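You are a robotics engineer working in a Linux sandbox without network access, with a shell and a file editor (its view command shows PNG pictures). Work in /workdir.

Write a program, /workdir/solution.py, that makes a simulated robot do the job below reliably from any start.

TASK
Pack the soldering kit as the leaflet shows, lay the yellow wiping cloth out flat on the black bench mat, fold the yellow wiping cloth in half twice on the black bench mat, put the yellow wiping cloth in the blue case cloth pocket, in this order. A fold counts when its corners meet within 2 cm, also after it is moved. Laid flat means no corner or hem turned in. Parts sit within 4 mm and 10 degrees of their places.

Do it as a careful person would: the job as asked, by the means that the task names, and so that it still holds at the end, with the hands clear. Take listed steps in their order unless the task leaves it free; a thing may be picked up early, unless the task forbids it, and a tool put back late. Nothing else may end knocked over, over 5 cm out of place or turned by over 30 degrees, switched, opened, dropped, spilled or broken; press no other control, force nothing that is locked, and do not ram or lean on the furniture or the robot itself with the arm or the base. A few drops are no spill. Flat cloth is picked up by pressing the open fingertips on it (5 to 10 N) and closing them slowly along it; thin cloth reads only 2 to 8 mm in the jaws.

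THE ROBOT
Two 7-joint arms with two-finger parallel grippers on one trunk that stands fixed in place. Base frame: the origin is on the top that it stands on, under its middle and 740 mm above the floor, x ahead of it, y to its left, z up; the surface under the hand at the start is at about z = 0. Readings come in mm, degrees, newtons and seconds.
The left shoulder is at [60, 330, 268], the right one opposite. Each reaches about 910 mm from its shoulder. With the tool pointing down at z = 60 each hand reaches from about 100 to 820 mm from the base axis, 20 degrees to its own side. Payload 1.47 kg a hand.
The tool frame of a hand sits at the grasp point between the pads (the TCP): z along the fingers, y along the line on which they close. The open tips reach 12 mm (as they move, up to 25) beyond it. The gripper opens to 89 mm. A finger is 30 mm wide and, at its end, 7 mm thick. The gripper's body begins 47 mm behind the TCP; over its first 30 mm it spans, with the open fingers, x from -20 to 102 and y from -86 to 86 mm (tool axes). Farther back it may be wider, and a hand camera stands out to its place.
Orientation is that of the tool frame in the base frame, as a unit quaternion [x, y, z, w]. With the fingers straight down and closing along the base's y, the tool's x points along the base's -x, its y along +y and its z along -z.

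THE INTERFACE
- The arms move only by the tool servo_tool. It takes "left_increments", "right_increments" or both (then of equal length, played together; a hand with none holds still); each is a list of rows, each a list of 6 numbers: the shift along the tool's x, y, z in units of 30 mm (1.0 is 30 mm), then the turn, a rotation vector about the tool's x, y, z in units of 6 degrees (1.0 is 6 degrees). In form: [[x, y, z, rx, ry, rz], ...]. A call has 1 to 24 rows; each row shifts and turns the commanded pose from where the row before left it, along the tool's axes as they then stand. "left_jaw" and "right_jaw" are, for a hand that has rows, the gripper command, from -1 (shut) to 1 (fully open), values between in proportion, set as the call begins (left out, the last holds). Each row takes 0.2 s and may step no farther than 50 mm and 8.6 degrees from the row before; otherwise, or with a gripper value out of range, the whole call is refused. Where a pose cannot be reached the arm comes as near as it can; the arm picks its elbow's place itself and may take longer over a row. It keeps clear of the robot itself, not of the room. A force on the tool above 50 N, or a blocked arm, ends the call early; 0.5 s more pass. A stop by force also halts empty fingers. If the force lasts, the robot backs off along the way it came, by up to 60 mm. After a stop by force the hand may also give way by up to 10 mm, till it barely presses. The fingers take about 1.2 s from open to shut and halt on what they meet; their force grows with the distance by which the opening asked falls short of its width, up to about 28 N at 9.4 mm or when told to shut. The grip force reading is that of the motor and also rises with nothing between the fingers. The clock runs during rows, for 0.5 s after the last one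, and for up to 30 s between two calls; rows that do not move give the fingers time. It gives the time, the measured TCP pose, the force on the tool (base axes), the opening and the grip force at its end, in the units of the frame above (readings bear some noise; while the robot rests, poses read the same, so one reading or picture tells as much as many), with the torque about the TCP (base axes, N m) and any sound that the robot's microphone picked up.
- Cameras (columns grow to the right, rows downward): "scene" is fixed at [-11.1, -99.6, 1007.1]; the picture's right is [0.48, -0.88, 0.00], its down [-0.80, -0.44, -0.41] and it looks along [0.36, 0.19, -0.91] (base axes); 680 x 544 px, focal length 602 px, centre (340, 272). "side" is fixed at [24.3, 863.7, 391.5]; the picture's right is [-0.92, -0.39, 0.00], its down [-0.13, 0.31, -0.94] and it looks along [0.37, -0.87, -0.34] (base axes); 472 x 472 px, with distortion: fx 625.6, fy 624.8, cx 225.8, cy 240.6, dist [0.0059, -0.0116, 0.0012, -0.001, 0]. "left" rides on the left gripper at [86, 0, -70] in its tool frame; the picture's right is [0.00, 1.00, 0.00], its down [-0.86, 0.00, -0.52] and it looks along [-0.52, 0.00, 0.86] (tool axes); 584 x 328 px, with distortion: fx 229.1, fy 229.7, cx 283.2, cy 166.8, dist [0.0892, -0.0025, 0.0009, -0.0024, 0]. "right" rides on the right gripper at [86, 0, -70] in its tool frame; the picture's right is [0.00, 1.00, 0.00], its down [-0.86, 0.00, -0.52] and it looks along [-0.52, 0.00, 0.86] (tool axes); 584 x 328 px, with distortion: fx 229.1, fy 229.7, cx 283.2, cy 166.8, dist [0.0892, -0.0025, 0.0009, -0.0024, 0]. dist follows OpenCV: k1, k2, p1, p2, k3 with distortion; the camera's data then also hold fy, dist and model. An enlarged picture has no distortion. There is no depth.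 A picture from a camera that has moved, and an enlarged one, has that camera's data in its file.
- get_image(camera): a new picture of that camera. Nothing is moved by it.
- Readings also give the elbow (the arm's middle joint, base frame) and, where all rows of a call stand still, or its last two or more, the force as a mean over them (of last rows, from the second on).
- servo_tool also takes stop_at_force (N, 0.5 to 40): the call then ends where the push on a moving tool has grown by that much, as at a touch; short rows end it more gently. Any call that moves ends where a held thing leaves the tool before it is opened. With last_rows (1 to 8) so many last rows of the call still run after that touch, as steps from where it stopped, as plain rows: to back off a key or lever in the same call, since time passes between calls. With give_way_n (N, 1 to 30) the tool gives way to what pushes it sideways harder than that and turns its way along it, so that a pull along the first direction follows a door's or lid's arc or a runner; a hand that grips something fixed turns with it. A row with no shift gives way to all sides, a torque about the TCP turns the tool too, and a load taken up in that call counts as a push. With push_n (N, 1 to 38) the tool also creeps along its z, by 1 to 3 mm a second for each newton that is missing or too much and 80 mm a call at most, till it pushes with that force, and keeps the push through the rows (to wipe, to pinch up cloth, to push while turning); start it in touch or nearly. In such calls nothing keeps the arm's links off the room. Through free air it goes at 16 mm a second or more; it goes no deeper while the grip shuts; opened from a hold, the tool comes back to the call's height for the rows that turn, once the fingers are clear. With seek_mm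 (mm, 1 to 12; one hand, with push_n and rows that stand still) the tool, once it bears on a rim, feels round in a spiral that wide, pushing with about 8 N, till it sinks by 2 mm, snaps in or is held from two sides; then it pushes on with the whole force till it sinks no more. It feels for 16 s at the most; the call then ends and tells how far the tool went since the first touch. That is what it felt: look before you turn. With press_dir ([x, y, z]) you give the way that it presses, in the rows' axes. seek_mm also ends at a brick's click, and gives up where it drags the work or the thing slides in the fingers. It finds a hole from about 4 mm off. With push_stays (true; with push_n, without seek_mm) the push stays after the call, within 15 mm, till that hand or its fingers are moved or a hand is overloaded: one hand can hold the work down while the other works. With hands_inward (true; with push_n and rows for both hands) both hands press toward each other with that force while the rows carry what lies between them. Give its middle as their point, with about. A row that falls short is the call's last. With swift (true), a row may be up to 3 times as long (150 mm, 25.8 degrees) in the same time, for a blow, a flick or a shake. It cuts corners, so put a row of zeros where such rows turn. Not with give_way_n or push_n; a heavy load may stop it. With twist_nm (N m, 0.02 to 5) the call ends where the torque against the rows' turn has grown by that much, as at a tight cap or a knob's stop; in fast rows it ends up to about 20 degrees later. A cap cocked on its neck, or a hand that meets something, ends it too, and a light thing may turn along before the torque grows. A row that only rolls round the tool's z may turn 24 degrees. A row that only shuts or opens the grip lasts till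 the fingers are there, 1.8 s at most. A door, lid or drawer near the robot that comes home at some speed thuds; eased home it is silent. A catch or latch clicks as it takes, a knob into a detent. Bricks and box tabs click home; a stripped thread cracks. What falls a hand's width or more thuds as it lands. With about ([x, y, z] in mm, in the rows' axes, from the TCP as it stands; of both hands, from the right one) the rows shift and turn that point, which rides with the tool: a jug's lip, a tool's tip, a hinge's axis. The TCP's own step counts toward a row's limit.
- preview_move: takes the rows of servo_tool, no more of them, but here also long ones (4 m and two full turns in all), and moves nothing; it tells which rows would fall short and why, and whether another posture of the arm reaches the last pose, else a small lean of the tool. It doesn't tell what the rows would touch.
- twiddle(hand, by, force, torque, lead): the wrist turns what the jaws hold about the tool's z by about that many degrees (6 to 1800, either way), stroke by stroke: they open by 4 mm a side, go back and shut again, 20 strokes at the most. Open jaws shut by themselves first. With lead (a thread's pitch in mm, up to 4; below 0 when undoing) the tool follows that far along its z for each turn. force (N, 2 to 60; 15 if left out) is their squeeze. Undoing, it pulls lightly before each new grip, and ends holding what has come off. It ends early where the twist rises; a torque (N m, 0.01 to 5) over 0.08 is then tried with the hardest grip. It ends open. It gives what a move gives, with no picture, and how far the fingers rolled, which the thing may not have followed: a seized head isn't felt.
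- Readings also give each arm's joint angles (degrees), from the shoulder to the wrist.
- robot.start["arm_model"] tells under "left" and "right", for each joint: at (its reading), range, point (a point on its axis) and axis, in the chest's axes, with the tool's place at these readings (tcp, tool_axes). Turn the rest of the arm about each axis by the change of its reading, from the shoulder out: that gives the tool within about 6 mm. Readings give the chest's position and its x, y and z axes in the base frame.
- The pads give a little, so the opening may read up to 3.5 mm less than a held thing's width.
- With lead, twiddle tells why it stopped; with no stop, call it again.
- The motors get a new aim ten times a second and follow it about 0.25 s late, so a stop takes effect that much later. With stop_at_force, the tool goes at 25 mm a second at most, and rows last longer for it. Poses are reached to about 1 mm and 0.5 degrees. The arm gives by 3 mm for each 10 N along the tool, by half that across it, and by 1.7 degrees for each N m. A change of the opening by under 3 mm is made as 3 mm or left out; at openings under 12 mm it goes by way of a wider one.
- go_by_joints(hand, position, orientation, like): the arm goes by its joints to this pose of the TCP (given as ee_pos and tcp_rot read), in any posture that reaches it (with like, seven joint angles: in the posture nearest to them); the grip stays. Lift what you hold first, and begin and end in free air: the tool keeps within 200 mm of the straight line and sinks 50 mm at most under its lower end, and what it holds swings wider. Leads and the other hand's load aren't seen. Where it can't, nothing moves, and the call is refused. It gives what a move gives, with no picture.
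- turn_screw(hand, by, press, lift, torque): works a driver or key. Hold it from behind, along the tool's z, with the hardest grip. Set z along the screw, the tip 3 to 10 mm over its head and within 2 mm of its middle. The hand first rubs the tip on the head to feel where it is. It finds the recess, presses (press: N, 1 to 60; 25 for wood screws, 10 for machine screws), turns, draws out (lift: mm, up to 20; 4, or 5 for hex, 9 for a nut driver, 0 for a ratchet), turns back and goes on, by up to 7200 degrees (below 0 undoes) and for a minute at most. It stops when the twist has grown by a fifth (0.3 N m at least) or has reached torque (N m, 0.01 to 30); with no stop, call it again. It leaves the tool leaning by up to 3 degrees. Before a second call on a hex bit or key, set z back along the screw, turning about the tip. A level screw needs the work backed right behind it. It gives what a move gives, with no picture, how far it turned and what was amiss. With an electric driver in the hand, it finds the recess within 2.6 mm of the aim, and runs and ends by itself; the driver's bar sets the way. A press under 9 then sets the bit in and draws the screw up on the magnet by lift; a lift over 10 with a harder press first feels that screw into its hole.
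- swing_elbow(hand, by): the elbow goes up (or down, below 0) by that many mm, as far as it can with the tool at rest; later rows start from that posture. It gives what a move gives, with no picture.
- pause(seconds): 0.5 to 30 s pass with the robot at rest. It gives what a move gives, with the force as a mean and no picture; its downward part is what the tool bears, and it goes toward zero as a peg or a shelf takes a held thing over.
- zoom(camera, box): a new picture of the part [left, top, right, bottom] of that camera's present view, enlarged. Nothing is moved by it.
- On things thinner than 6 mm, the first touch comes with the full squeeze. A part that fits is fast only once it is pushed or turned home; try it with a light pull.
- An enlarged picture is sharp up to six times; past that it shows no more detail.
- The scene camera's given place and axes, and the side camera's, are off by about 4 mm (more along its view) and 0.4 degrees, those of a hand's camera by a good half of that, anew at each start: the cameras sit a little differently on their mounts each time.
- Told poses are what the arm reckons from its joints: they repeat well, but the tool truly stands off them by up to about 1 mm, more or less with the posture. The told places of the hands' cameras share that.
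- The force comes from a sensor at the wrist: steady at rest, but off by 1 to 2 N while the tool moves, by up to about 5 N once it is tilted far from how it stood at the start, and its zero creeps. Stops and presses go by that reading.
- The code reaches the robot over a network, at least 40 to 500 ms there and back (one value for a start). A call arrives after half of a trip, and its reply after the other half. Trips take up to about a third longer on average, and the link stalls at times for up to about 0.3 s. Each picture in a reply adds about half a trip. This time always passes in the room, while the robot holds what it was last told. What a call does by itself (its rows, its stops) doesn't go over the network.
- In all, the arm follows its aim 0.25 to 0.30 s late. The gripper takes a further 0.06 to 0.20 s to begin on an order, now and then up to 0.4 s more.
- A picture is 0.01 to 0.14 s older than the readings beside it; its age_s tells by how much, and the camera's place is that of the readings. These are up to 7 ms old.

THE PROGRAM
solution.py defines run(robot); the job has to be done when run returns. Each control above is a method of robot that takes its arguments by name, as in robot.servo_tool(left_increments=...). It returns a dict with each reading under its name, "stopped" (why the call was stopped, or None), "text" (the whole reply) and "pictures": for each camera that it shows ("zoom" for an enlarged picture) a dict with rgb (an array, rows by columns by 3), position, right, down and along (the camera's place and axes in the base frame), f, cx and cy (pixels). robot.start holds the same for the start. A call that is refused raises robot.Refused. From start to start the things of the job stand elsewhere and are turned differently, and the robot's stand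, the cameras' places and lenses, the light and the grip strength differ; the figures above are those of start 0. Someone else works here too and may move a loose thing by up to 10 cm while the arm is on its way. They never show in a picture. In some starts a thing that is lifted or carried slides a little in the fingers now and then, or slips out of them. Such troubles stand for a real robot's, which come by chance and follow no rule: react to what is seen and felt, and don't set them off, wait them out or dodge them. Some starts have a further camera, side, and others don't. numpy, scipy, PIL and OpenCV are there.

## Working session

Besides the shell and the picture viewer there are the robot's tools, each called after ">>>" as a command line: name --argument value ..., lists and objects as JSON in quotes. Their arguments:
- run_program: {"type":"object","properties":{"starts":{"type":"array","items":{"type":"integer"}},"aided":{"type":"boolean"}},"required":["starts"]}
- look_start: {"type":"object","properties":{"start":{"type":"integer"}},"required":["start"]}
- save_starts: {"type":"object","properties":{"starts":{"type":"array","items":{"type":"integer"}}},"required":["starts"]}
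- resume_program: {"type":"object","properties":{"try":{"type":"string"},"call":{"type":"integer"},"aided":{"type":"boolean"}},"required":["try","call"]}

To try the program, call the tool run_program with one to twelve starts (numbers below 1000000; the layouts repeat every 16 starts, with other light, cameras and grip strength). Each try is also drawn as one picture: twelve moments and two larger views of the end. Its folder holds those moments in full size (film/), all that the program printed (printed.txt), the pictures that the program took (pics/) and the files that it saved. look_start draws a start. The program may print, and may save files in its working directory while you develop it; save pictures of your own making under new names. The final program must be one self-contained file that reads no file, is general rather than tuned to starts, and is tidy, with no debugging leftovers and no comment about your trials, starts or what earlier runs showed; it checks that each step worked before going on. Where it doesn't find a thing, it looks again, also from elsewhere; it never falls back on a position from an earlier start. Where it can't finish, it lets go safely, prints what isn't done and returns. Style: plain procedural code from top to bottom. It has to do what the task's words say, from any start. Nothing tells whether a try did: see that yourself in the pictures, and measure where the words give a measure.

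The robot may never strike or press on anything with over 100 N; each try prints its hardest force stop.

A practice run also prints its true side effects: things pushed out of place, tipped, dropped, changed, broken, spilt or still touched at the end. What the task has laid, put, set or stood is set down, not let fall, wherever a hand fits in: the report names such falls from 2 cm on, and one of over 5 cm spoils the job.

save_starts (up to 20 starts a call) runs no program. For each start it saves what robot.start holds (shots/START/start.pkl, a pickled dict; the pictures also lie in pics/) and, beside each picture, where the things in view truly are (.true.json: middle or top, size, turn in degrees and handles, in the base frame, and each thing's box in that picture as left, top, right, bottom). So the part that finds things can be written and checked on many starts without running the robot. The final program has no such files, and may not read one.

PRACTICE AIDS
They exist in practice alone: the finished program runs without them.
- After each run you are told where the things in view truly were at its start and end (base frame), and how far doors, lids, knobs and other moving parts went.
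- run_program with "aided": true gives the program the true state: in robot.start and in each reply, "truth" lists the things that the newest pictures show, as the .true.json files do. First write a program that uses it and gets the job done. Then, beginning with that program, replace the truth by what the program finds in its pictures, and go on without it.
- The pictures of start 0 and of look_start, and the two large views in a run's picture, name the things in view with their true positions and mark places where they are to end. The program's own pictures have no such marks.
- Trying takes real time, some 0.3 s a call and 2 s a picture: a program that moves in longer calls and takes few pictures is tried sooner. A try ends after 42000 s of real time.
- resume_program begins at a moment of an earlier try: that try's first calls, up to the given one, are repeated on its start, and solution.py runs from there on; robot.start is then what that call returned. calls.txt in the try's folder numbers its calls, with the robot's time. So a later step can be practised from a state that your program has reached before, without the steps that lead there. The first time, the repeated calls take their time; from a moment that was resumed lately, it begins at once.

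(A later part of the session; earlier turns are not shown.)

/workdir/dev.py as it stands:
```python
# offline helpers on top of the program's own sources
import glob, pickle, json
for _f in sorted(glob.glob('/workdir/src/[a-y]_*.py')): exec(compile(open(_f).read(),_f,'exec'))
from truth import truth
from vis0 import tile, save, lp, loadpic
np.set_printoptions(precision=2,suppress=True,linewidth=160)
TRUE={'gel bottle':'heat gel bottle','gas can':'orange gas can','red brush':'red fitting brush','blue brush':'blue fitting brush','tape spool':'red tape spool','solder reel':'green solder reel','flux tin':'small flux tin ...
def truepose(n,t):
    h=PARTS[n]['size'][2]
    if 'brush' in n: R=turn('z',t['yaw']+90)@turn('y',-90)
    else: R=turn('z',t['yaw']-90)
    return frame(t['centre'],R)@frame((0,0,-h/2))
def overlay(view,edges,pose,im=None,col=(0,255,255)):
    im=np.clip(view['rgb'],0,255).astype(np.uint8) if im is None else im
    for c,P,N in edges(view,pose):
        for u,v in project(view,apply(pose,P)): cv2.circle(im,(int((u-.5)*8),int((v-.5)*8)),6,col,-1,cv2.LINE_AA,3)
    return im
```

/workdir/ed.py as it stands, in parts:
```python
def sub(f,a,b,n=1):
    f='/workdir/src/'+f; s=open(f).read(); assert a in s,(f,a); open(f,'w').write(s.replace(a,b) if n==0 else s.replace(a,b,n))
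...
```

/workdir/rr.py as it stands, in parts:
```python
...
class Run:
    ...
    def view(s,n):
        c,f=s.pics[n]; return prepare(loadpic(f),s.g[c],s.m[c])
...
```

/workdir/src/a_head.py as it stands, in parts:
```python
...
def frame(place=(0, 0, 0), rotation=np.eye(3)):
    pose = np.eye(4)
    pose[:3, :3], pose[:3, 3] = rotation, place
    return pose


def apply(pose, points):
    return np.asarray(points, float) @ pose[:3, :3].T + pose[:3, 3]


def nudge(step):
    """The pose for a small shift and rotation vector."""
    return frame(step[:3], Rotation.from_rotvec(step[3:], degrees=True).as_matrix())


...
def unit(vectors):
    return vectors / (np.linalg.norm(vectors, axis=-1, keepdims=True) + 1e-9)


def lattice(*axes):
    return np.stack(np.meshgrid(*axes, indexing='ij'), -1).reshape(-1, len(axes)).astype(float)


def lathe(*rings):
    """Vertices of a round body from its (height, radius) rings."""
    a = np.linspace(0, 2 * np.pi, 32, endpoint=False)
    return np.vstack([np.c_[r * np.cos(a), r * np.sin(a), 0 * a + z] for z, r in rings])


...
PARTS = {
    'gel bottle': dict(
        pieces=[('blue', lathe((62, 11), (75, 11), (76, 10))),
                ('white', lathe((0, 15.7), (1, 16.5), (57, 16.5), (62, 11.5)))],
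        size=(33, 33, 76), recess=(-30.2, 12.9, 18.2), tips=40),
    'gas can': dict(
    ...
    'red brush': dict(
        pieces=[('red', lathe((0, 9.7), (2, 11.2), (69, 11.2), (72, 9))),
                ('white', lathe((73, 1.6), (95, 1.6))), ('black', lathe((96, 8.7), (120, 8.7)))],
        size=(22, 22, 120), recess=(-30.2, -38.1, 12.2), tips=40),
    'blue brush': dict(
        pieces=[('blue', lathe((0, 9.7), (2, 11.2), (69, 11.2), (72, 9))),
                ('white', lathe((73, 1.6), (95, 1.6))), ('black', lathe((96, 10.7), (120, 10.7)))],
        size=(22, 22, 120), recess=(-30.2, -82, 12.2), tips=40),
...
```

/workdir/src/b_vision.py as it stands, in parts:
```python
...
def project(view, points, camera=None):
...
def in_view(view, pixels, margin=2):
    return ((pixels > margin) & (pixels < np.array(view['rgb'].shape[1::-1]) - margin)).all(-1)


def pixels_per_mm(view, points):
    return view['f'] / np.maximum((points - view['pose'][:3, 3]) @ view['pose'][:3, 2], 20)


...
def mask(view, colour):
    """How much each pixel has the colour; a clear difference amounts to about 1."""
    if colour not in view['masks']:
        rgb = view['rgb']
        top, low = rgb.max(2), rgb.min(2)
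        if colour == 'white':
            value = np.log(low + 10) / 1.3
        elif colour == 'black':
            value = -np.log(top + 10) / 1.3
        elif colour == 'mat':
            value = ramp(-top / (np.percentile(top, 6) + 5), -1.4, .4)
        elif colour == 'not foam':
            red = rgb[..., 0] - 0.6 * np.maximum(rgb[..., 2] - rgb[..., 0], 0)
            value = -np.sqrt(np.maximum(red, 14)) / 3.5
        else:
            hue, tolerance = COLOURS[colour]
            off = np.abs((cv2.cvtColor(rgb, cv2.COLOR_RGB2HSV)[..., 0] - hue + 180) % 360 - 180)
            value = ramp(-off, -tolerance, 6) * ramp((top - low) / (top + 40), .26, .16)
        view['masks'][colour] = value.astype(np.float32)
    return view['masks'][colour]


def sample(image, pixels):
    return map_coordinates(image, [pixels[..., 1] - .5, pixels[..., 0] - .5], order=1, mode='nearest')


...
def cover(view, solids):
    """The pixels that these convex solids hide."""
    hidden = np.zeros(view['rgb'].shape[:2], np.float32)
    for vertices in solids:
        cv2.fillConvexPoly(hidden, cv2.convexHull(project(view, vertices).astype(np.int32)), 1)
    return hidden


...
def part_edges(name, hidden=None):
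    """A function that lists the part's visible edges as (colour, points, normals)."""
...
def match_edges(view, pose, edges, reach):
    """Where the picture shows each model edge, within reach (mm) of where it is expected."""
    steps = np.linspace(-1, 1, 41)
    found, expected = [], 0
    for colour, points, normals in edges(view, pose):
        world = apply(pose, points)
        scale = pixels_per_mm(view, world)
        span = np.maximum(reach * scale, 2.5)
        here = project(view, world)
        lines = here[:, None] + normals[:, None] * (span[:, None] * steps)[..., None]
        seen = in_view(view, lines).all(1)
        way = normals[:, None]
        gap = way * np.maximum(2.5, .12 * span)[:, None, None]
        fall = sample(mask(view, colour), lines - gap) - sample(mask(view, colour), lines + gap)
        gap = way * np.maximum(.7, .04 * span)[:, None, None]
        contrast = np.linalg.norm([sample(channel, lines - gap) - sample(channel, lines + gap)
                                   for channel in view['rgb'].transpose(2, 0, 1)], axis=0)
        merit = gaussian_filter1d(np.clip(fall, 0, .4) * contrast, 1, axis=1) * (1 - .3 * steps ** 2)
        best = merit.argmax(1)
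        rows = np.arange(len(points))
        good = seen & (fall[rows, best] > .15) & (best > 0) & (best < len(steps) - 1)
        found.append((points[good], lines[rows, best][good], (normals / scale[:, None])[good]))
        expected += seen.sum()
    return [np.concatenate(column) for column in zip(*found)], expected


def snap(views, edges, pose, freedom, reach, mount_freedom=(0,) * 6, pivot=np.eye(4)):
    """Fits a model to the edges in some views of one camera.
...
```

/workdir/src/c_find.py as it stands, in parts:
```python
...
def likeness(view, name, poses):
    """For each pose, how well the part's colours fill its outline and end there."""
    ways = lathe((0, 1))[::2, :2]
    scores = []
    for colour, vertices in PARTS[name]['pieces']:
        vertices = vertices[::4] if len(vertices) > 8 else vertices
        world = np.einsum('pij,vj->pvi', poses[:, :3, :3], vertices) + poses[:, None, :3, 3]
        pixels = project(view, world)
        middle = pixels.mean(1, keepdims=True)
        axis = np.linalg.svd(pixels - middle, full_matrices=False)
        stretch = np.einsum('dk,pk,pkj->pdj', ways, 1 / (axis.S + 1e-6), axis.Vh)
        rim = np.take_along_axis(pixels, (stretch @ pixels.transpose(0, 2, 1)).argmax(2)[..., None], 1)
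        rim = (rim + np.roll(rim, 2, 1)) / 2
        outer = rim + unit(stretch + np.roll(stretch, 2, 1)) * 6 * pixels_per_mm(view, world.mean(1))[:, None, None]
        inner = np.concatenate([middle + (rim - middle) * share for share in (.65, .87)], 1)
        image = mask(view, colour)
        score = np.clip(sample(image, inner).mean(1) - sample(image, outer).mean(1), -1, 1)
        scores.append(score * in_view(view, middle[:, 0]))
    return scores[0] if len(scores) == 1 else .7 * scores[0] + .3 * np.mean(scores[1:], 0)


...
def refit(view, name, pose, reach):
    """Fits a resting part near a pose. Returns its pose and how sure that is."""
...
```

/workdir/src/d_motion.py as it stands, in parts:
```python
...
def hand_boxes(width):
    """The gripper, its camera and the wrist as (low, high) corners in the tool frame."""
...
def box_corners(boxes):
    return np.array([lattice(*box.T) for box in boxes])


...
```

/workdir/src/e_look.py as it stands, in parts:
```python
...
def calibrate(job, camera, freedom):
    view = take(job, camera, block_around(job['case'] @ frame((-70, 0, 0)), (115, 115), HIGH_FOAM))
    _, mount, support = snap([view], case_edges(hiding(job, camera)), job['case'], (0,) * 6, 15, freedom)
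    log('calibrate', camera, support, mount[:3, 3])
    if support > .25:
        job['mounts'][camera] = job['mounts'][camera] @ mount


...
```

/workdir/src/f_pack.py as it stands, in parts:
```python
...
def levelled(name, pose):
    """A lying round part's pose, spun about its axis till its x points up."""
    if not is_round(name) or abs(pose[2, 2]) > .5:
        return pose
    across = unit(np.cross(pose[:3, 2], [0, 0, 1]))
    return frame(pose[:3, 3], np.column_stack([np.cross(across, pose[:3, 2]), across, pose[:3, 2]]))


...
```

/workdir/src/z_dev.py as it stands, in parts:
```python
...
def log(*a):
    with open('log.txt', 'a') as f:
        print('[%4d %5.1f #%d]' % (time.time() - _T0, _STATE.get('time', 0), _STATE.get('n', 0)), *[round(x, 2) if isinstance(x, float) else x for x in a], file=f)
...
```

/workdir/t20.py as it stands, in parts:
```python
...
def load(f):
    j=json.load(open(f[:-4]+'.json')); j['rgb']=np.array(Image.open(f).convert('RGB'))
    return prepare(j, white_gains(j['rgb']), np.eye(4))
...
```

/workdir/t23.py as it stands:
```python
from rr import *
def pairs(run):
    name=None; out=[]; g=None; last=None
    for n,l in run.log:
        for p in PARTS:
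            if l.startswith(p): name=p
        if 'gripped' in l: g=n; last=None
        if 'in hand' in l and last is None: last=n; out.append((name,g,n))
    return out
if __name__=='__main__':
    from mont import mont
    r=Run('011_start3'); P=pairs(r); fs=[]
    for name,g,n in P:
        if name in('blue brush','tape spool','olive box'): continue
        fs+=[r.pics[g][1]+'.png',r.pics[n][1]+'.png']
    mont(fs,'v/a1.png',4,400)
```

View /workdir/v/a1.png

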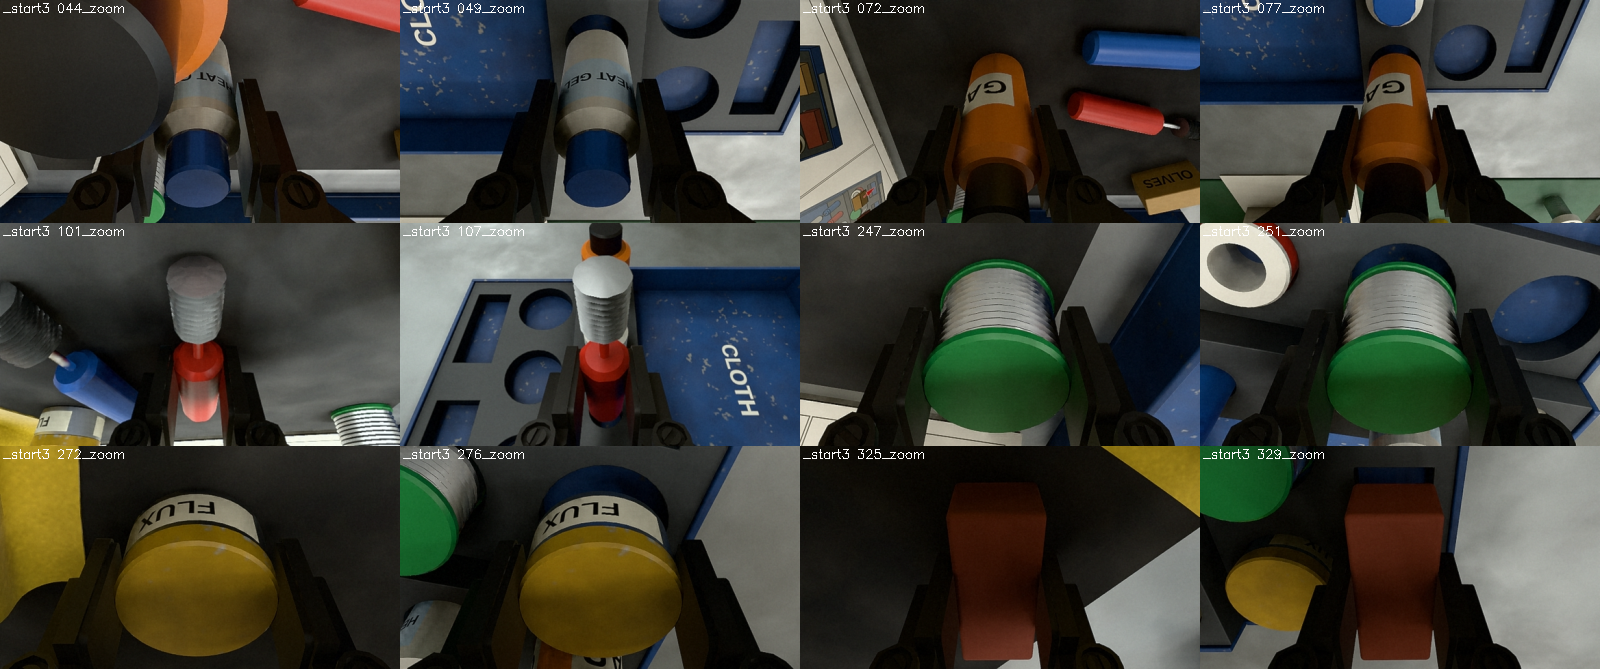

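```bash
cd /workdir; cat > t24.py <<'E'
# test set for the in-hand estimate: (run, name, view after grip, view at recess, tools, truth)
from t23 import *
def toolat(r,n,hand):
    best=None
    for l in open(r.d+'/spy.txt'):
        k=int(l.split()[0][1:])
        if k>n: break
        if hand+'_ee_pos' in l: best=l
    g=lambda key: ast.literal_eval(re.search(hand+'_'+key+r': (\[[^\]]*\]|[-\d.]+)',best).group(1))
    return frame(g('ee_pos'),Rotation.from_quat(g('tcp_rot')).as_matrix()),g('opening')
S=[]
for d in sorted(glob.glob('runs/011_start*')+glob.glob('runs/009_start*')):
    r=Run(d)
    try:
        if not os.path.exists(d+'/mounts.pkl'): r.calibrate()
    except Exception as e: print(d,e); continue
    for name,g,n in pairs(r):
        if g not in r.pics or n not in r.pics: continue
        hand=r.pics[n][0]
        t0=r.T.get(g,{}).get(TRUE[name]) or r.T.get(g-1,{}).get(TRUE[name]); t1=r.T.get(n,{}).get(TRUE[name]) or r.T.get(n+1,{}).get(TRUE[name])
        if not t0 or not t1: continue
        T0,o=toolat(r,g,hand); T1,_=toolat(r,n,hand)
        P=truepose(name,dict(centre=t0[0],yaw=t0[1]))
        if 'brush' in name and P[:3,2]@T0[:3,0]<0: P=truepose(name,dict(centre=t0[0],yaw=t0[1]+180))
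        P,sure=refit(r.view(g),name,P,2.5); P=levelled(name,P)
        grip=np.linalg.inv(P)@T0; E=T1@np.linalg.inv(grip)
        h=PARTS[name]['size'][2]
        off=np.array(t1[0])-apply(E,(0,0,h/2)); rel=(np.array(t1[0])-T1[:3,3])@T1[:3,:3]-(np.array(t0[0])-T0[:3,3])@T0[:3,:3]
        S.append(dict(d=d,name=name,g=g,n=n,T0=T0,T1=T1,o=o,grip=grip,t0=t0,t1=t1,off=off,rel=rel))
        if np.abs(rel).max()>1.6 or (t1[2] or 0)>1: print(d[5:],name,n,'slid',rel,'off',off,'tilt',t1[2])
pickle.dump(S,open('v/inhand.pkl','wb')); print(len(S))
E
python3 t24.py
```

```text
009_start1 solder reel 165 slid [ 0.39 -0.36  1.69] off [-2.18  1.32 -1.71] tilt 1
009_start1 olive box 217 slid [0.35 0.17 0.71] off [ 1.22  1.09 -0.71] tilt 5
009_start13 tape spool 127 slid [ 0.07 -0.25  0.4 ] off [ 0.16  0.39 -0.4 ] tilt 6
009_start7 gas can 58 slid [1.63 0.56 1.19] off [-0.16  0.56 -1.2 ] tilt 0
009_start7 red brush 82 slid [-0.58  1.61 -1.28] off [ 1.84 -1.41  1.89] tilt 0
011_start10 red brush 99 slid [-1.63  0.09 -0.09] off [-1.65 -0.71 -0.87] tilt 0
011_start10 red brush 161 slid [-1.67 -0.09  0.34] off [-3.18 -0.35 -0.73] tilt 0
011_start10 tape spool 208 slid [-0.06 -0.24  1.09] off [-0.88 -2.6  -1.08] tilt 4
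011_start10 olive box 299 slid [0.78 0.05 1.79] off [-2.53  2.13 -1.8 ] tilt 1
011_start10 abrasive block 326 slid [ 0.72 -0.17 -0.09] off [-3.1   1.36  0.07] tilt 2
011_start11 red brush 83 slid [ 3.8   0.86 -0.11] off [1.25 1.42 2.06] tilt 0
011_start12 tape spool 130 slid [-0.03 -0.98  2.3 ] off [-0.87  0.37 -2.29] tilt 5
011_start13 tape spool 131 slid [-0.01 -0.3   0.69] off [ 0.7  -0.1  -0.69] tilt 6
011_start2 tape spool 131 slid [1.62 0.46 0.09] off [ 0.42  0.27 -0.1 ] tilt 0
011_start2 abrasive block 256 slid [-0.35 -0.7   3.13] off [-0.42 -0.64 -3.06] tilt 0
011_start3 red brush 85 slid [-1.74 -0.05 -0.02] off [ 1.22 -0.69  0.53] tilt 0
011_start5 flux tin 361 slid [-1.63  0.6   6.61] off [ 2.5   1.19 -6.61] tilt 0
011_start8 olive box 239 slid [-1.19  0.34  0.16] off [ 0.04 -0.07 -0.57] tilt 3
165
```

```bash
cd /workdir; cat ed.py; python3 - <<'E'
from ed import *
sub('a_head',"('white', lathe((73, 1.6), (95, 1.6))), ('black', lathe((96, 8.7), (120, 8.7)))]","('steel', lathe((96, 8.7), (120, 8.7)))]")
sub('a_head',"('white', lathe((73, 1.6), (95, 1.6))), ('black', lathe((96, 10.7), (120, 10.7)))]","('steel', lathe((96, 10.7), (120, 10.7)))]")
E
git status 2>/dev/null | head -1; mkdir -p bak; cp -r src bak/src_034; cat t3.py
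```

```text
def sub(f,a,b,n=1):
    f='/workdir/src/'+f; s=open(f).read(); assert a in s,(f,a); open(f,'w').write(s.replace(a,b) if n==0 else s.replace(a,b,n))
def between(f,a,b,new):
    f='/workdir/src/'+f; s=open(f).read(); i=s.index(a); j=s.index(b,i) if b else len(s); open(f,'w').write(s[:i]+new+s[j:])
from dev import *
import time,sys
for i in range(16):
    s=pickle.load(open(f'shots/{i}/start.pkl','rb')); T=truth(i); p=s['pictures']['scene']
    t0=time.time(); g=white_gains(p['rgb']); v=prepare(p,g,np.eye(4))
    mat,sm=find_mat(v); case,sc=find_case(v); dy=T['black bench mat']['top'][1]
    print(i,'mat',(mat[:2,3]-[322.4,dy]).round(),round(heading(mat),1),round(sm,2),'case',(case[:3,3]-[345,330+dy,0]).round(),round(heading(case),1),round(sc,2),round(time.time()-t0,1),end=' | ')
    _,mount,_=snap([v],case_edges(),frame((345.3,330+dy,0)),(0,)*6,12,(5,5,8,.5,.5,.5))
    v=prepare(p,g,mount); t0=time.time()
    area=lambda P:(np.abs(P[:,:2]-mat[:2,3]+[20,0])<[200,220]).all(1)
    for n,tn in TRUE.items():
        Q,sure=find_part(v,n,area=area); P=truepose(n,T[tn])
        print(n.split()[-1][:3], 'none' if Q is None else f'{np.linalg.norm((Q-P)[:2,3]):.0f}/{sure:.2f}',end=' ')
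    print(round(time.time()-t0,1))Traceback (most recent call last):
  File "<stdin>", line 2, in <module>
  File "/workdir/ed.py", line 2, in sub
    f='/workdir/src/'+f; s=open(f).read(); assert a in s,(f,a); open(f,'w').write(s.replace(a,b) if n==0 else s.replace(a,b,n))
                           ~~~~^^^
FileNotFoundError: [Errno 2] No such file or directory: '/workdir/src/a_head'
```

```bash
cd /workdir; python3 - <<'E'
from ed import *
sub('a_head.py',"pieces=[('red', lathe((0, 9.7), (2, 11.2), (69, 11.2), (72, 9))),\n                ('white', lathe((73, 1.6), (95, 1.6))), ('black', lathe((96, 8.7), (120, 8.7)))],",
 "pieces=[('red', lathe((0, 9.7), (2, 11.2), (69, 11.2), (72, 9))), ('steel', lathe((96, 8.7), (120, 8.7)))],")
sub('a_head.py',"pieces=[('blue', lathe((0, 9.7), (2, 11.2), (69, 11.2), (72, 9))),\n                ('white', lathe((73, 1.6), (95, 1.6))), ('black', lathe((96, 10.7), (120, 10.7)))],",
 "pieces=[('blue', lathe((0, 9.7), (2, 11.2), (69, 11.2), (72, 9))), ('steel', lathe((96, 10.7), (120, 10.7)))],")
sub('b_vision.py',"if colour == 'white':","if colour in ('white', 'steel'):")
sub('b_vision.py',"""        gap = way * np.maximum(.7,""","""        fall = np.abs(fall) if colour == 'steel' else fall
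        gap = way * np.maximum(.7,""")
sub('c_find.py',"""        scores.append(score * in_view""","""        score = np.abs(score) if colour == 'steel' else score
        scores.append(score * in_view""")
E
cat > t25.py <<'E'
from rr import *
S=pickle.load(open('v/inhand.pkl','rb')); R={}
def get(s,k='n'):
    if s['d'] not in R: R[s['d']]=Run(s['d'])
    return R[s['d']].view(s[k])
if __name__=='__main__':
    ims=[]
    for name in PARTS:
        L=[s for s in S if s['name']==name]
        s=L[3]; v=get(s); E=s['T1']@np.linalg.inv(s['grip'])
        im=overlay(v,part_edges(name),E); ims.append(cv2.resize(im[...,::-1],(520,292)))
    cv2.imwrite('v/a1.png',np.vstack([np.hstack(ims[i:i+3]) for i in (0,3,6)]))
E
python3 t25.py
```

```text
(no output)
```

View /workdir/v/a1.png

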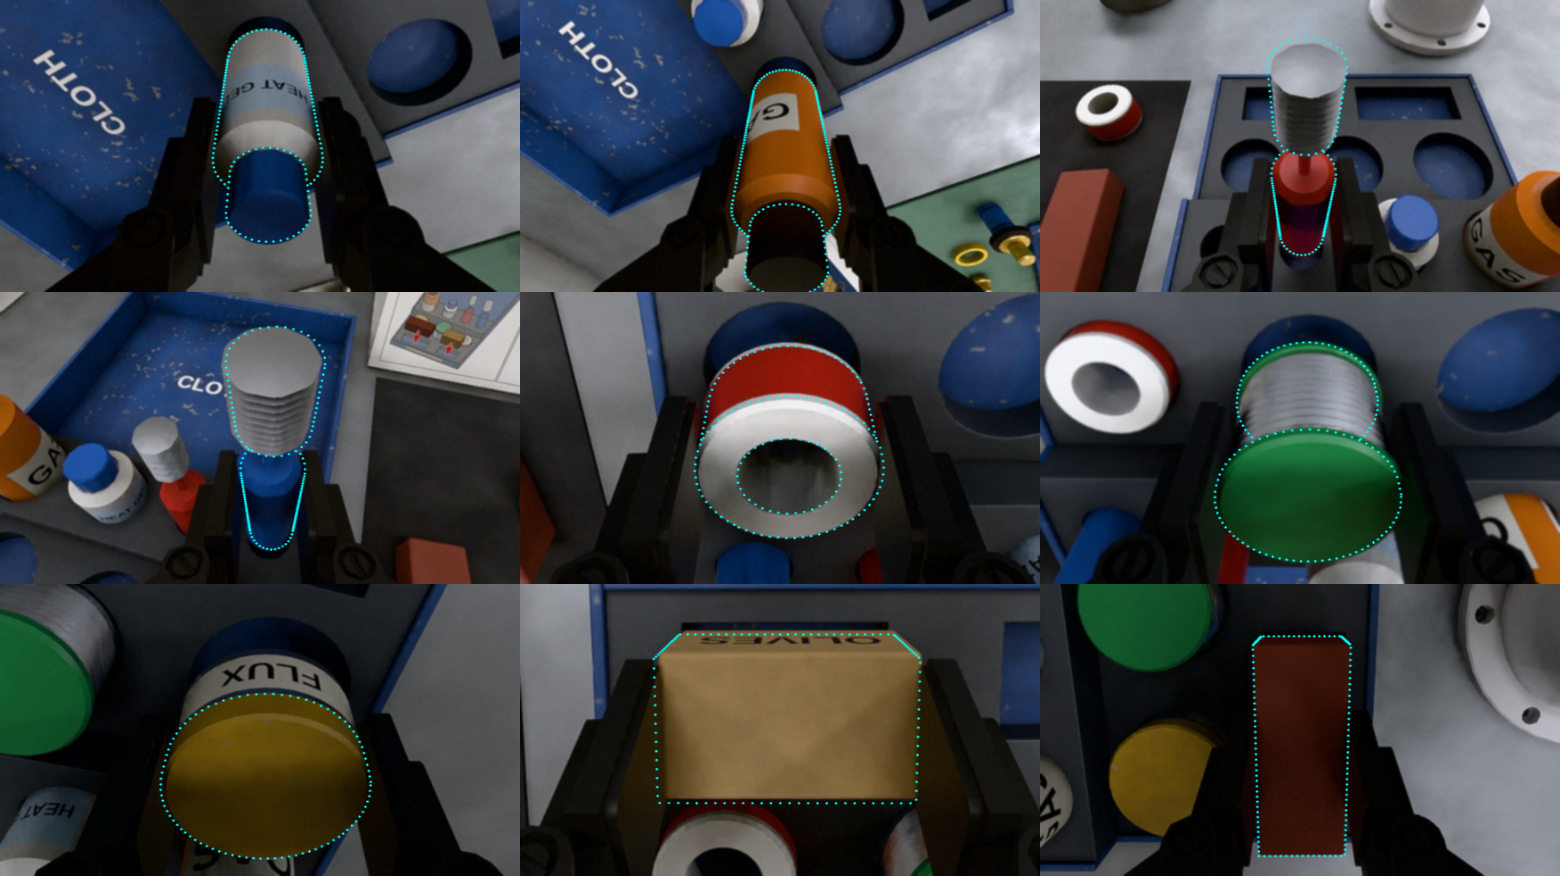

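```bash
cd /workdir; cat > t26.py <<'E'
from t25 import *
def outline_score(view, name, pose, poses, hidden):
    shades = np.log(view['rgb'] + 12)
    total, count = 0, 0
    for _, points, normals in part_edges(name)(view, pose):
        here = project(view, apply(pose, points))
        free = in_view(view, here, 12) & (sample(hidden, here) < .5)
        points, normals = points[free], normals[free]
        pixels = project(view, np.einsum('pij,vj->pvi', poses[:, :3, :3], points) + poses[:, None, :3, 3])
        gap = normals * .6 * pixels_per_mm(view, apply(pose, points))[:, None]
        ends = [np.clip(pixels + side * gap, 0, np.array(shades.shape[1::-1]) - 1).astype(int) for side in (-1, 1)]
        step = np.linalg.norm(shades[ends[0][..., 1], ends[0][..., 0]] - shades[ends[1][..., 1], ends[1][..., 0]], axis=-1)
        total, count = total + (step / (step + .25)).sum(1), count + len(points)
    return total / max(count, 1)
def padsof(grip):
    across = unit(grip[:3, 1] * [1, 1, 0])
    return frame(apply(grip, (0, 0, 8)), np.column_stack([np.cross(across, [0, 0, 1]), across, [0, 0, 1]]))
def many(steps):
    P=np.repeat([np.eye(4)],len(steps),0); P[:,:3,:3]=Rotation.from_rotvec(steps[:,3:],degrees=True).as_matrix(); P[:,:3,3]=steps[:,:3]; return P
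if __name__=='__main__':
    for name in ('red brush','blue brush'):
        L=[s for s in S if s['name']==name][:14]; V=[get(s) for s in L]; res=[]
        keep=PARTS[name]['pieces'][:]
        r0=keep[1][1][0,0]
        for r,z0,z1 in lattice([r0-1,r0-.5,r0],[95,96,97,98],[117,118,119,120]):
            PARTS[name]['pieces']=[keep[0],('steel',lathe((z0,r),(z1,r)))]
            t=0
            for s,v in zip(L,V):
                E=s['T1']@np.linalg.inv(s['grip']); p=padsof(s['grip'])
                t+=outline_score(v,name,E,E@p@many(lattice([-1,0,1],[-.5,0,.5],[-1,0,1],[0],[0],[0]))@np.linalg.inv(p),np.zeros(v['rgb'].shape[:2])).max()
            res.append((round(t/len(L),3),r,z0,z1))
        print(name,np.array(sorted(res)[-3:]))
E
time python3 t26.py
```

```text
red brush [[  0.71   8.2   95.   119.  ]
 [  0.71   8.2   95.   120.  ]
 [  0.72   8.2   96.   120.  ]]
blue brush [[  0.69  10.7   97.   120.  ]
 [  0.7   10.7   95.   120.  ]
 [  0.7   10.7   96.   120.  ]]
real	0m7.189s
user	0m7.223s
sys	0m0.067s
```

```bash
cd /workdir; sed -i 's/(96, 8.7), (120, 8.7)/(96, 8.2), (120, 8.2)/; s/(96, 10.7), (120, 10.7)/(96, 10.4), (120, 10.4)/' src/a_head.py; cat > t27.py <<'E'
from t26 import *
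import sys,time
def estimate(view,name,T,grip,o,pen):
    expected=T@np.linalg.inv(grip); pads=padsof(grip)
    hidden=cover(view,apply(T,box_corners(hand_boxes(o)[:6])))*HID
    best=np.zeros(6)
    for step,span in ((1.5,(7.5,1.5,9,9)),(.5,(1,1,1,1.5))):
        ax=[np.arange(-s,s+.01,step) for s in span]
        slips=best+lattice(ax[0],ax[1] if step<1 else [0],ax[2],[0],ax[3],[0])
        poses=expected@pads@many(slips)@np.linalg.inv(pads)
        sc=outline_score(view,name,expected@pads@nudge(best)@np.linalg.inv(pads),poses,hidden)
        m=sc-pen*np.sqrt(np.abs(slips)@[1.5,1,.7,0,1,0]+.5)
        best=slips[m.argmax()]
    return poses[m.argmax()],best,sc[m.argmax()]
rng=np.random.default_rng(0)
HID=0; pen=float(sys.argv[1])
for name in PARTS:
    E=[];F=[];SC=[];t0=time.time()
    for s in [s for s in S if s['name']==name]:
        v=get(s); ex=s['T1']@np.linalg.inv(s['grip'])
        P,b,sc=estimate(v,name,s['T1'],s['grip'],s['o'],pen); SC.append(sc)
        e=(np.linalg.inv(ex)@P)[:3,3]; E.append(e)
        if np.abs(b).max()>2.1: print('  ',s['d'][5:],s['n'],b[[0,1,2,4]],'bottom',e,'true',s['rel'],s['t1'][2],round(sc,2))
        p=padsof(s['grip']); st=np.array([rng.uniform(-3,3),0,rng.uniform(-6,6),0,rng.uniform(-6,6),0])
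        g2=np.linalg.inv(P@p@nudge(st)@np.linalg.inv(p))@s['T1']
        Q,_,_=estimate(v,name,s['T1'],g2,s['o'],pen); F.append(np.linalg.norm((np.linalg.inv(P)@Q)[:2,3]))
    E=np.array(E); print(name,len(E),'bottom xy rms',np.sqrt((E[:,:2]**2).sum(1).mean()).round(2),'z',E[:,2].mean().round(1),'score',np.min(SC).round(2),'synthetic',np.sort(F)[[len(F)//2,-3,-2,-1]],round((time.time()-t0)/len(E)/2,1))
E
python3 t27.py 0.02
```

```text
gel bottle 20 bottom xy rms 0.7 z 0.1 score 0.72 synthetic [0.4  0.7  1.51 1.58] 0.2
   011_start8 60 [-5.5  0.   5.  -3. ] bottom [-1.69  0.65  5.13] true [-0.84  0.11 -1.1 ] 0 0.7
gas can 19 bottom xy rms 0.88 z 0.1 score 0.67 synthetic [0.4  1.   1.16 6.53] 0.1
   009_start7 82 [-2.   1.  -3.5 -2. ] bottom [ 0.12  1.   -3.88] true [-0.58  1.61 -1.28] 0 0.69
   011_start12 84 [-2.   1.  -6.5 -1.5] bottom [-0.46  1.   -6.8 ] true [ 0.04 -0.17  0.19] 0 0.68
   011_start13 84 [ 0.  -0.5 -2.5  0. ] bottom [ 0.  -0.5 -2.5] true [-1.43 -0.44 -0.46] 0 0.78
red brush 21 bottom xy rms 0.97 z -1.1 score 0.6 synthetic [0.43 1.21 1.93 4.18] 0.1
   009_start15 113 [ 5. -1.  5.  0.] bottom [ 5.   -0.99  5.  ] true [-0.94  0.42  0.31] 0 0.63
   011_start10 185 [-3.   0.   5.5  8.5] bottom [-11.97   0.02   8.04] true [-1.18  0.38 -0.22] 1 0.56
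blue brush 18 bottom xy rms 3.2 z 1.3 score 0.55 synthetic [0.48 4.38 4.93 5.16] 0.1
   009_start13 127 [-1.   0.5 -1.  -6. ] bottom [ 1.62  1.16 -0.83] true [ 0.07 -0.25  0.4 ] 6 0.81
   011_start10 208 [-0.5 -0.5 -2.5 -4.5] bottom [-1.72 -0.27 -2.34] true [-0.06 -0.24  1.09] 4 0.79
   011_start12 130 [-2.5 -1.  -1.  -3. ] bottom [ 0.37 -1.38 -0.95] true [-0.03 -0.98  2.3 ] 5 0.74
   011_start13 131 [-1. -1. -2. -6.] bottom [ 2.19 -0.22 -1.76] true [-0.01 -0.3   0.69] 6 0.81
tape spool 19 bottom xy rms 1.06 z -0.9 score 0.74 synthetic [0.94 2.8  3.08 4.28] 0.1
   009_start1 165 [-1.  -0.5 -2.5 -1. ] bottom [-0.48  0.43 -2.5 ] true [ 0.39 -0.36  1.69] 1 0.78
solder reel 20 bottom xy rms 0.53 z -0.1 score 0.76 synthetic [0.51 3.5  4.47 6.81] 0.1
   011_start11 178 [ 1.5  0.5 -0.5 -4. ] bottom [ 3.54 -0.43 -0.39] true [-1.14  0.22 -1.4 ] 0 0.81
   011_start13 181 [ 3.   0.  -3.  -2.5] bottom [-1.24  4.08 -3.02] true [-0.2   0.99  1.  ] 0 0.79
   011_start14 235 [ 1.5 -0.5 -2.  -2.5] bottom [ 1.66 -2.23 -2.  ] true [ 1.23 -0.23  0.4 ] 0 0.78
   011_start5 361 [ 4.   0.  -8.5 -3. ] bottom [-5.19  1.79 -8.54] true [-1.63  0.6   6.61] 0 0.8
   011_start8 182 [ 0.5  0.  -1.5 -2.5] bottom [-1.76  0.03 -1.57] true [-0.41 -0.01  1.2 ] 0 0.78
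flux tin 14 bottom xy rms 2.43 z -1.6 score 0.76 synthetic [2.16 3.59 4.68 4.8 ] 0.1
   009_start15 284 [ 0.   1.  -2.5  0.5] bottom [ 0.27 -1.   -2.48] true [ 0.12 -0.52 -0.28] 0 0.82
   011_start11 203 [ 0.5  0.5 -2.  -3. ] bottom [ 0.49 -2.09 -2.  ] true [0.05 0.06 0.2 ] 0 0.78
   011_start12 206 [-3.5  1.   2.5 -3. ] bottom [1.   1.81 2.72] true [0.76 0.24 0.04] 0 0.69
olive box 19 bottom xy rms 1.12 z -0.4 score 0.69 synthetic [0.38 1.19 1.41 1.99] 0.1
   011_start10 326 [-1.  -0.5  3.5  3. ] bottom [-0.52  2.57  3.54] true [ 0.72 -0.17 -0.09] 2 0.63
   011_start2 256 [ 1.   1.  -7.  -2.5] bottom [ 1.   -2.39 -7.16] true [-0.35 -0.7   3.13] 0 0.72
abrasive block 15 bottom xy rms 1.19 z -0.7 score 0.63 synthetic [0.34 2.01 2.02 2.68] 0.1
```

```bash
cd /workdir; cat > t27.py <<'E'
from t26 import *
import sys,time
def dense(view,name,T,grip,pen):
    expected=T@np.linalg.inv(grip); pads=padsof(grip); lying='brush' in name
    hidden=np.zeros(view['rgb'].shape[:2])
    slips=lattice(np.arange(-4,4.1,1) if lying else [-.5,0,.5],[-.6,0,.6],np.arange(-10,2.1,1) if not lying else np.arange(-7,7.1,1),[0],np.arange(-7,7.1,1),[0])
    poses=expected@pads@many(slips)@np.linalg.inv(pads)
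    sc=outline_score(view,name,expected,poses,hidden)
    m=sc-pen*np.sqrt(np.abs(slips)@[1.5,0,.5,0,1,0]+1)
    return poses[m.argmax()],slips[m.argmax()],sc[m.argmax()]
def old(view,name,T,grip,pen):
    expected=T@np.linalg.inv(grip); pads=padsof(grip); lying='brush' in name
    freedom = (1, .3, 1.5, 0, 1, 0) if lying else (.15, .15, 1.5, 0, .5, 0)
    g=expected if pen<0 else dense(view,name,T,grip,pen)[0]
    P,_,sup=snap([view], part_edges(name), g, freedom, 3.5 if pen<0 else 1.5, pivot=pads)
    st=np.linalg.inv(pads)@np.linalg.inv(expected)@P@pads
    return P,np.r_[st[:3,3],Rotation.from_matrix(st[:3,:3]).as_rotvec(degrees=True)],sup
estimate=dict(dense=dense,old=old)[sys.argv[1]]; pen=float(sys.argv[2]); rng=np.random.default_rng(0)
for name in PARTS:
    E=[];F=[];SC=[];t0=time.time()
    for s in [s for s in S if s['name']==name]:
        v=get(s); ex=s['T1']@np.linalg.inv(s['grip'])
        P,b,sc=estimate(v,name,s['T1'],s['grip'],pen); SC.append(sc)
        e=(np.linalg.inv(ex)@P)[:3,3]; E.append(np.linalg.norm(e[:2]))
        p=padsof(s['grip']); st=np.array([rng.uniform(-2,2)*('brush' in name),0,rng.uniform(0,6),0,rng.uniform(-5,5),0])
        g2=np.linalg.inv(P@p@nudge(st)@np.linalg.inv(p))@s['T1']
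        Q,_,_=estimate(v,name,s['T1'],g2,pen); F.append(np.linalg.norm((np.linalg.inv(P)@Q)[:2,3]))
    print('%14s'%name,'plain',np.sort(E)[[len(F)//2,-3,-2,-1]],'score',np.min(SC).round(2),'synthetic',np.sort(F)[[len(F)//2,-3,-2,-1]],round((time.time()-t0)/len(E)/2,1))
E
python3 t27.py dense 0.03 > /tmp/o1 & python3 t27.py old -1 > /tmp/o2; wait; python3 t27.py old 0.03 > /tmp/o3; cat /tmp/o1; echo; cat /tmp/o2; echo; cat /tmp/o3
```

```text
    gel bottle plain [0.6  0.6  0.6  1.15] score 0.69 synthetic [0.46 1.24 1.3  1.58] 0.2
       gas can plain [0.6  0.78 0.78 0.78] score 0.66 synthetic [0.61 1.12 1.12 1.25] 0.1
     red brush plain [0.6  1.17 1.21 2.09] score 0.6 synthetic [0.63 1.2  1.3  1.57] 0.2
    blue brush plain [0.6  1.17 2.   5.11] score 0.51 synthetic [0.96 3.52 4.02 5.56] 0.2
    tape spool plain [0.77 1.58 2.48 3.02] score 0.69 synthetic [0.68 1.67 1.76 1.94] 0.1
   solder reel plain [0.5  0.84 1.07 1.23] score 0.75 synthetic [0.36 0.75 0.92 1.98] 0.1
      flux tin plain [0.78 1.16 1.51 2.6 ] score 0.71 synthetic [1.43 2.46 2.57 2.6 ] 0.0
     olive box plain [0.6  0.78 0.81 2.12] score 0.66 synthetic [0.6  1.35 1.55 1.91] 0.1
abrasive block plain [0.6  0.78 0.78 0.82] score 0.68 synthetic [0.56 0.77 1.   1.27] 0.1

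    gel bottle plain [0.42 0.54 0.62 0.84] score 0.47 synthetic [0.35 2.64 2.91 3.87] 0.2
       gas can plain [0.61 0.94 0.98 1.11] score 0.39 synthetic [0.89 3.97 4.71 5.25] 0.1
     red brush plain [1.08 1.7  2.24 2.78] score 0.3 synthetic [0.15 0.78 1.76 1.93] 0.1
    blue brush plain [1.15 1.72 2.61 5.57] score 0.38 synthetic [0.15 3.49 5.17 5.22] 0.1
    tape spool plain [0.28 0.59 1.05 1.06] score 0.59 synthetic [1.1  1.77 1.79 1.84] 0.1
   solder reel plain [0.32 0.81 0.83 0.95] score 0.75 synthetic [0.27 0.9  0.92 1.04] 0.1
      flux tin plain [0.37 0.46 0.48 0.53] score 0.67 synthetic [0.68 1.82 1.9  1.99] 0.1
     olive box plain [0.77 1.12 1.18 1.21] score 0.6 synthetic [0.34 1.28 1.38 1.81] 0.1
abrasive block plain [0.6  0.93 1.02 1.17] score 0.61 synthetic [0.3  0.52 0.55 0.79] 0.1

    gel bottle plain [0.45 0.6  0.66 0.91] score 0.49 synthetic [0.13 0.25 0.3  0.34] 0.2
       gas can plain [0.5  1.07 1.07 1.15] score 0.43 synthetic [0.16 0.44 0.54 0.84] 0.2
     red brush plain [1.08 1.54 1.79 2.89] score 0.19 synthetic [0.03 0.99 1.39 2.9 ] 0.3
    blue brush plain [1.14 1.65 1.71 1.76] score 0.24 synthetic [0.02 0.16 2.82 3.83] 0.3
    tape spool plain [0.64 2.04 2.24 2.86] score 0.69 synthetic [0.52 0.96 1.07 1.16] 0.1
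   solder reel plain [0.52 1.09 1.25 1.31] score 0.75 synthetic [0.12 0.34 0.43 0.57] 0.1
      flux tin plain [0.84 1.34 1.44 2.12] score 0.67 synthetic [0.7  2.   2.01 2.02] 0.1
     olive box plain [0.83 1.19 1.46 2.6 ] score 0.6 synthetic [0.25 0.64 0.79 1.  ] 0.1
abrasive block plain [0.63 1.03 1.07 1.23] score 0.6 synthetic [0.08 0.19 0.25 0.47] 0.1
```

```bash
cd /workdir; cat > t28.py <<'E'
from t26 import *
rng=np.random.default_rng(0)
def dense(view,name,T,grip):
    expected=T@np.linalg.inv(grip); pads=padsof(grip); lying='brush' in name
    slips=lattice(np.arange(-4,4.1,1) if lying else [-.5,0,.5],[-.6,0,.6],np.arange(-11,7.1 if lying else 2.1),[0],np.arange(-8,8.1,1),[0])
    poses=expected@pads@many(slips)@np.linalg.inv(pads)
    sc=outline_score(view,name,expected,poses,np.zeros(view['rgb'].shape[:2]))
    size=np.abs(slips)@[1.5,0,.5,0,1,0]
    m=sc-.03*np.sqrt(size+1); i=m.argmax()
    return poses[i],slips[i],sc[i]-sc[size<1.6].max()
G=[]
for s in S:
    v=get(s); name=s['name']; ex=s['T1']@np.linalg.inv(s['grip'])
    P,b,g=dense(v,name,s['T1'],s['grip']); e=np.linalg.norm((np.linalg.inv(ex)@P)[:2,3])
    if g>.03: print(s['d'][5:],name,b[[0,2,4]],round(g,2),round(e,1),'true',s['rel'],s['t1'][2])
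    p=padsof(s['grip']); st=np.array([0,0,rng.uniform(0,6),0,rng.uniform(-6,6),0])
    g2=np.linalg.inv(P@p@nudge(st)@np.linalg.inv(p))@s['T1']
    Q,_,g=dense(v,name,s['T1'],g2); G.append((np.linalg.norm((np.linalg.inv(P)@s['T1']@np.linalg.inv(g2))[:2,3]),g,np.linalg.norm((np.linalg.inv(P)@Q)[:2,3])))
G=np.array(G); k=G[:,0]>2; print(k.sum(),np.percentile(G[k,1],[5,20,50]),np.percentile(G[k,2],[50,80,95]))
E
python3 t28.py
```

```text
009_start0 blue brush [1. 1. 1.] 0.03 0.0 true [-0.8  -0.22  0.34] 0
009_start1 blue brush [2. 3. 1.] 0.07 1.1 true [ 0.62 -0.97  0.27] 0
009_start13 red brush [2. 0. 0.] 0.05 2.1 true [-1.06 -0.24 -0.12] 1
009_start13 tape spool [-0.5 -1.  -4. ] 0.08 1.6 true [ 0.07 -0.25  0.4 ] 6
009_start15 blue brush [ 3.  2. -2.] 0.07 5.1 true [-0.94  0.42  0.31] 0
009_start9 blue brush [1. 2. 1.] 0.06 0.6 true [0.97 0.35 0.13] 0
011_start10 tape spool [ 0. -3. -5.] 0.1 2.5 true [-0.06 -0.24  1.09] 4
011_start11 flux tin [ 0.5  0.  -4. ] 0.04 2.6 true [-1.14  0.22 -1.4 ] 0
011_start12 tape spool [-0.5 -3.  -4. ] 0.04 1.6 true [-0.03 -0.98  2.3 ] 5
011_start13 tape spool [ 0. -3. -6.] 0.11 3.0 true [-0.01 -0.3   0.69] 6
011_start13 olive box [ 0.5 -1.  -3. ] 0.05 2.1 true [-1.09  0.39  0.4 ] 0
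011_start3 blue brush [1. 2. 1.] 0.06 0.6 true [-0.32 -0.25 -0.2 ] 0
011_start5 flux tin [ 0.5 -5.   0. ] 0.19 0.8 true [-1.63  0.6   6.61] 0
011_start8 flux tin [ 0.5 -1.  -2. ] 0.04 1.5 true [-0.41 -0.01  1.2 ] 0
91 [0.03 0.05 0.11] [0.66 1.28 3.91]
```

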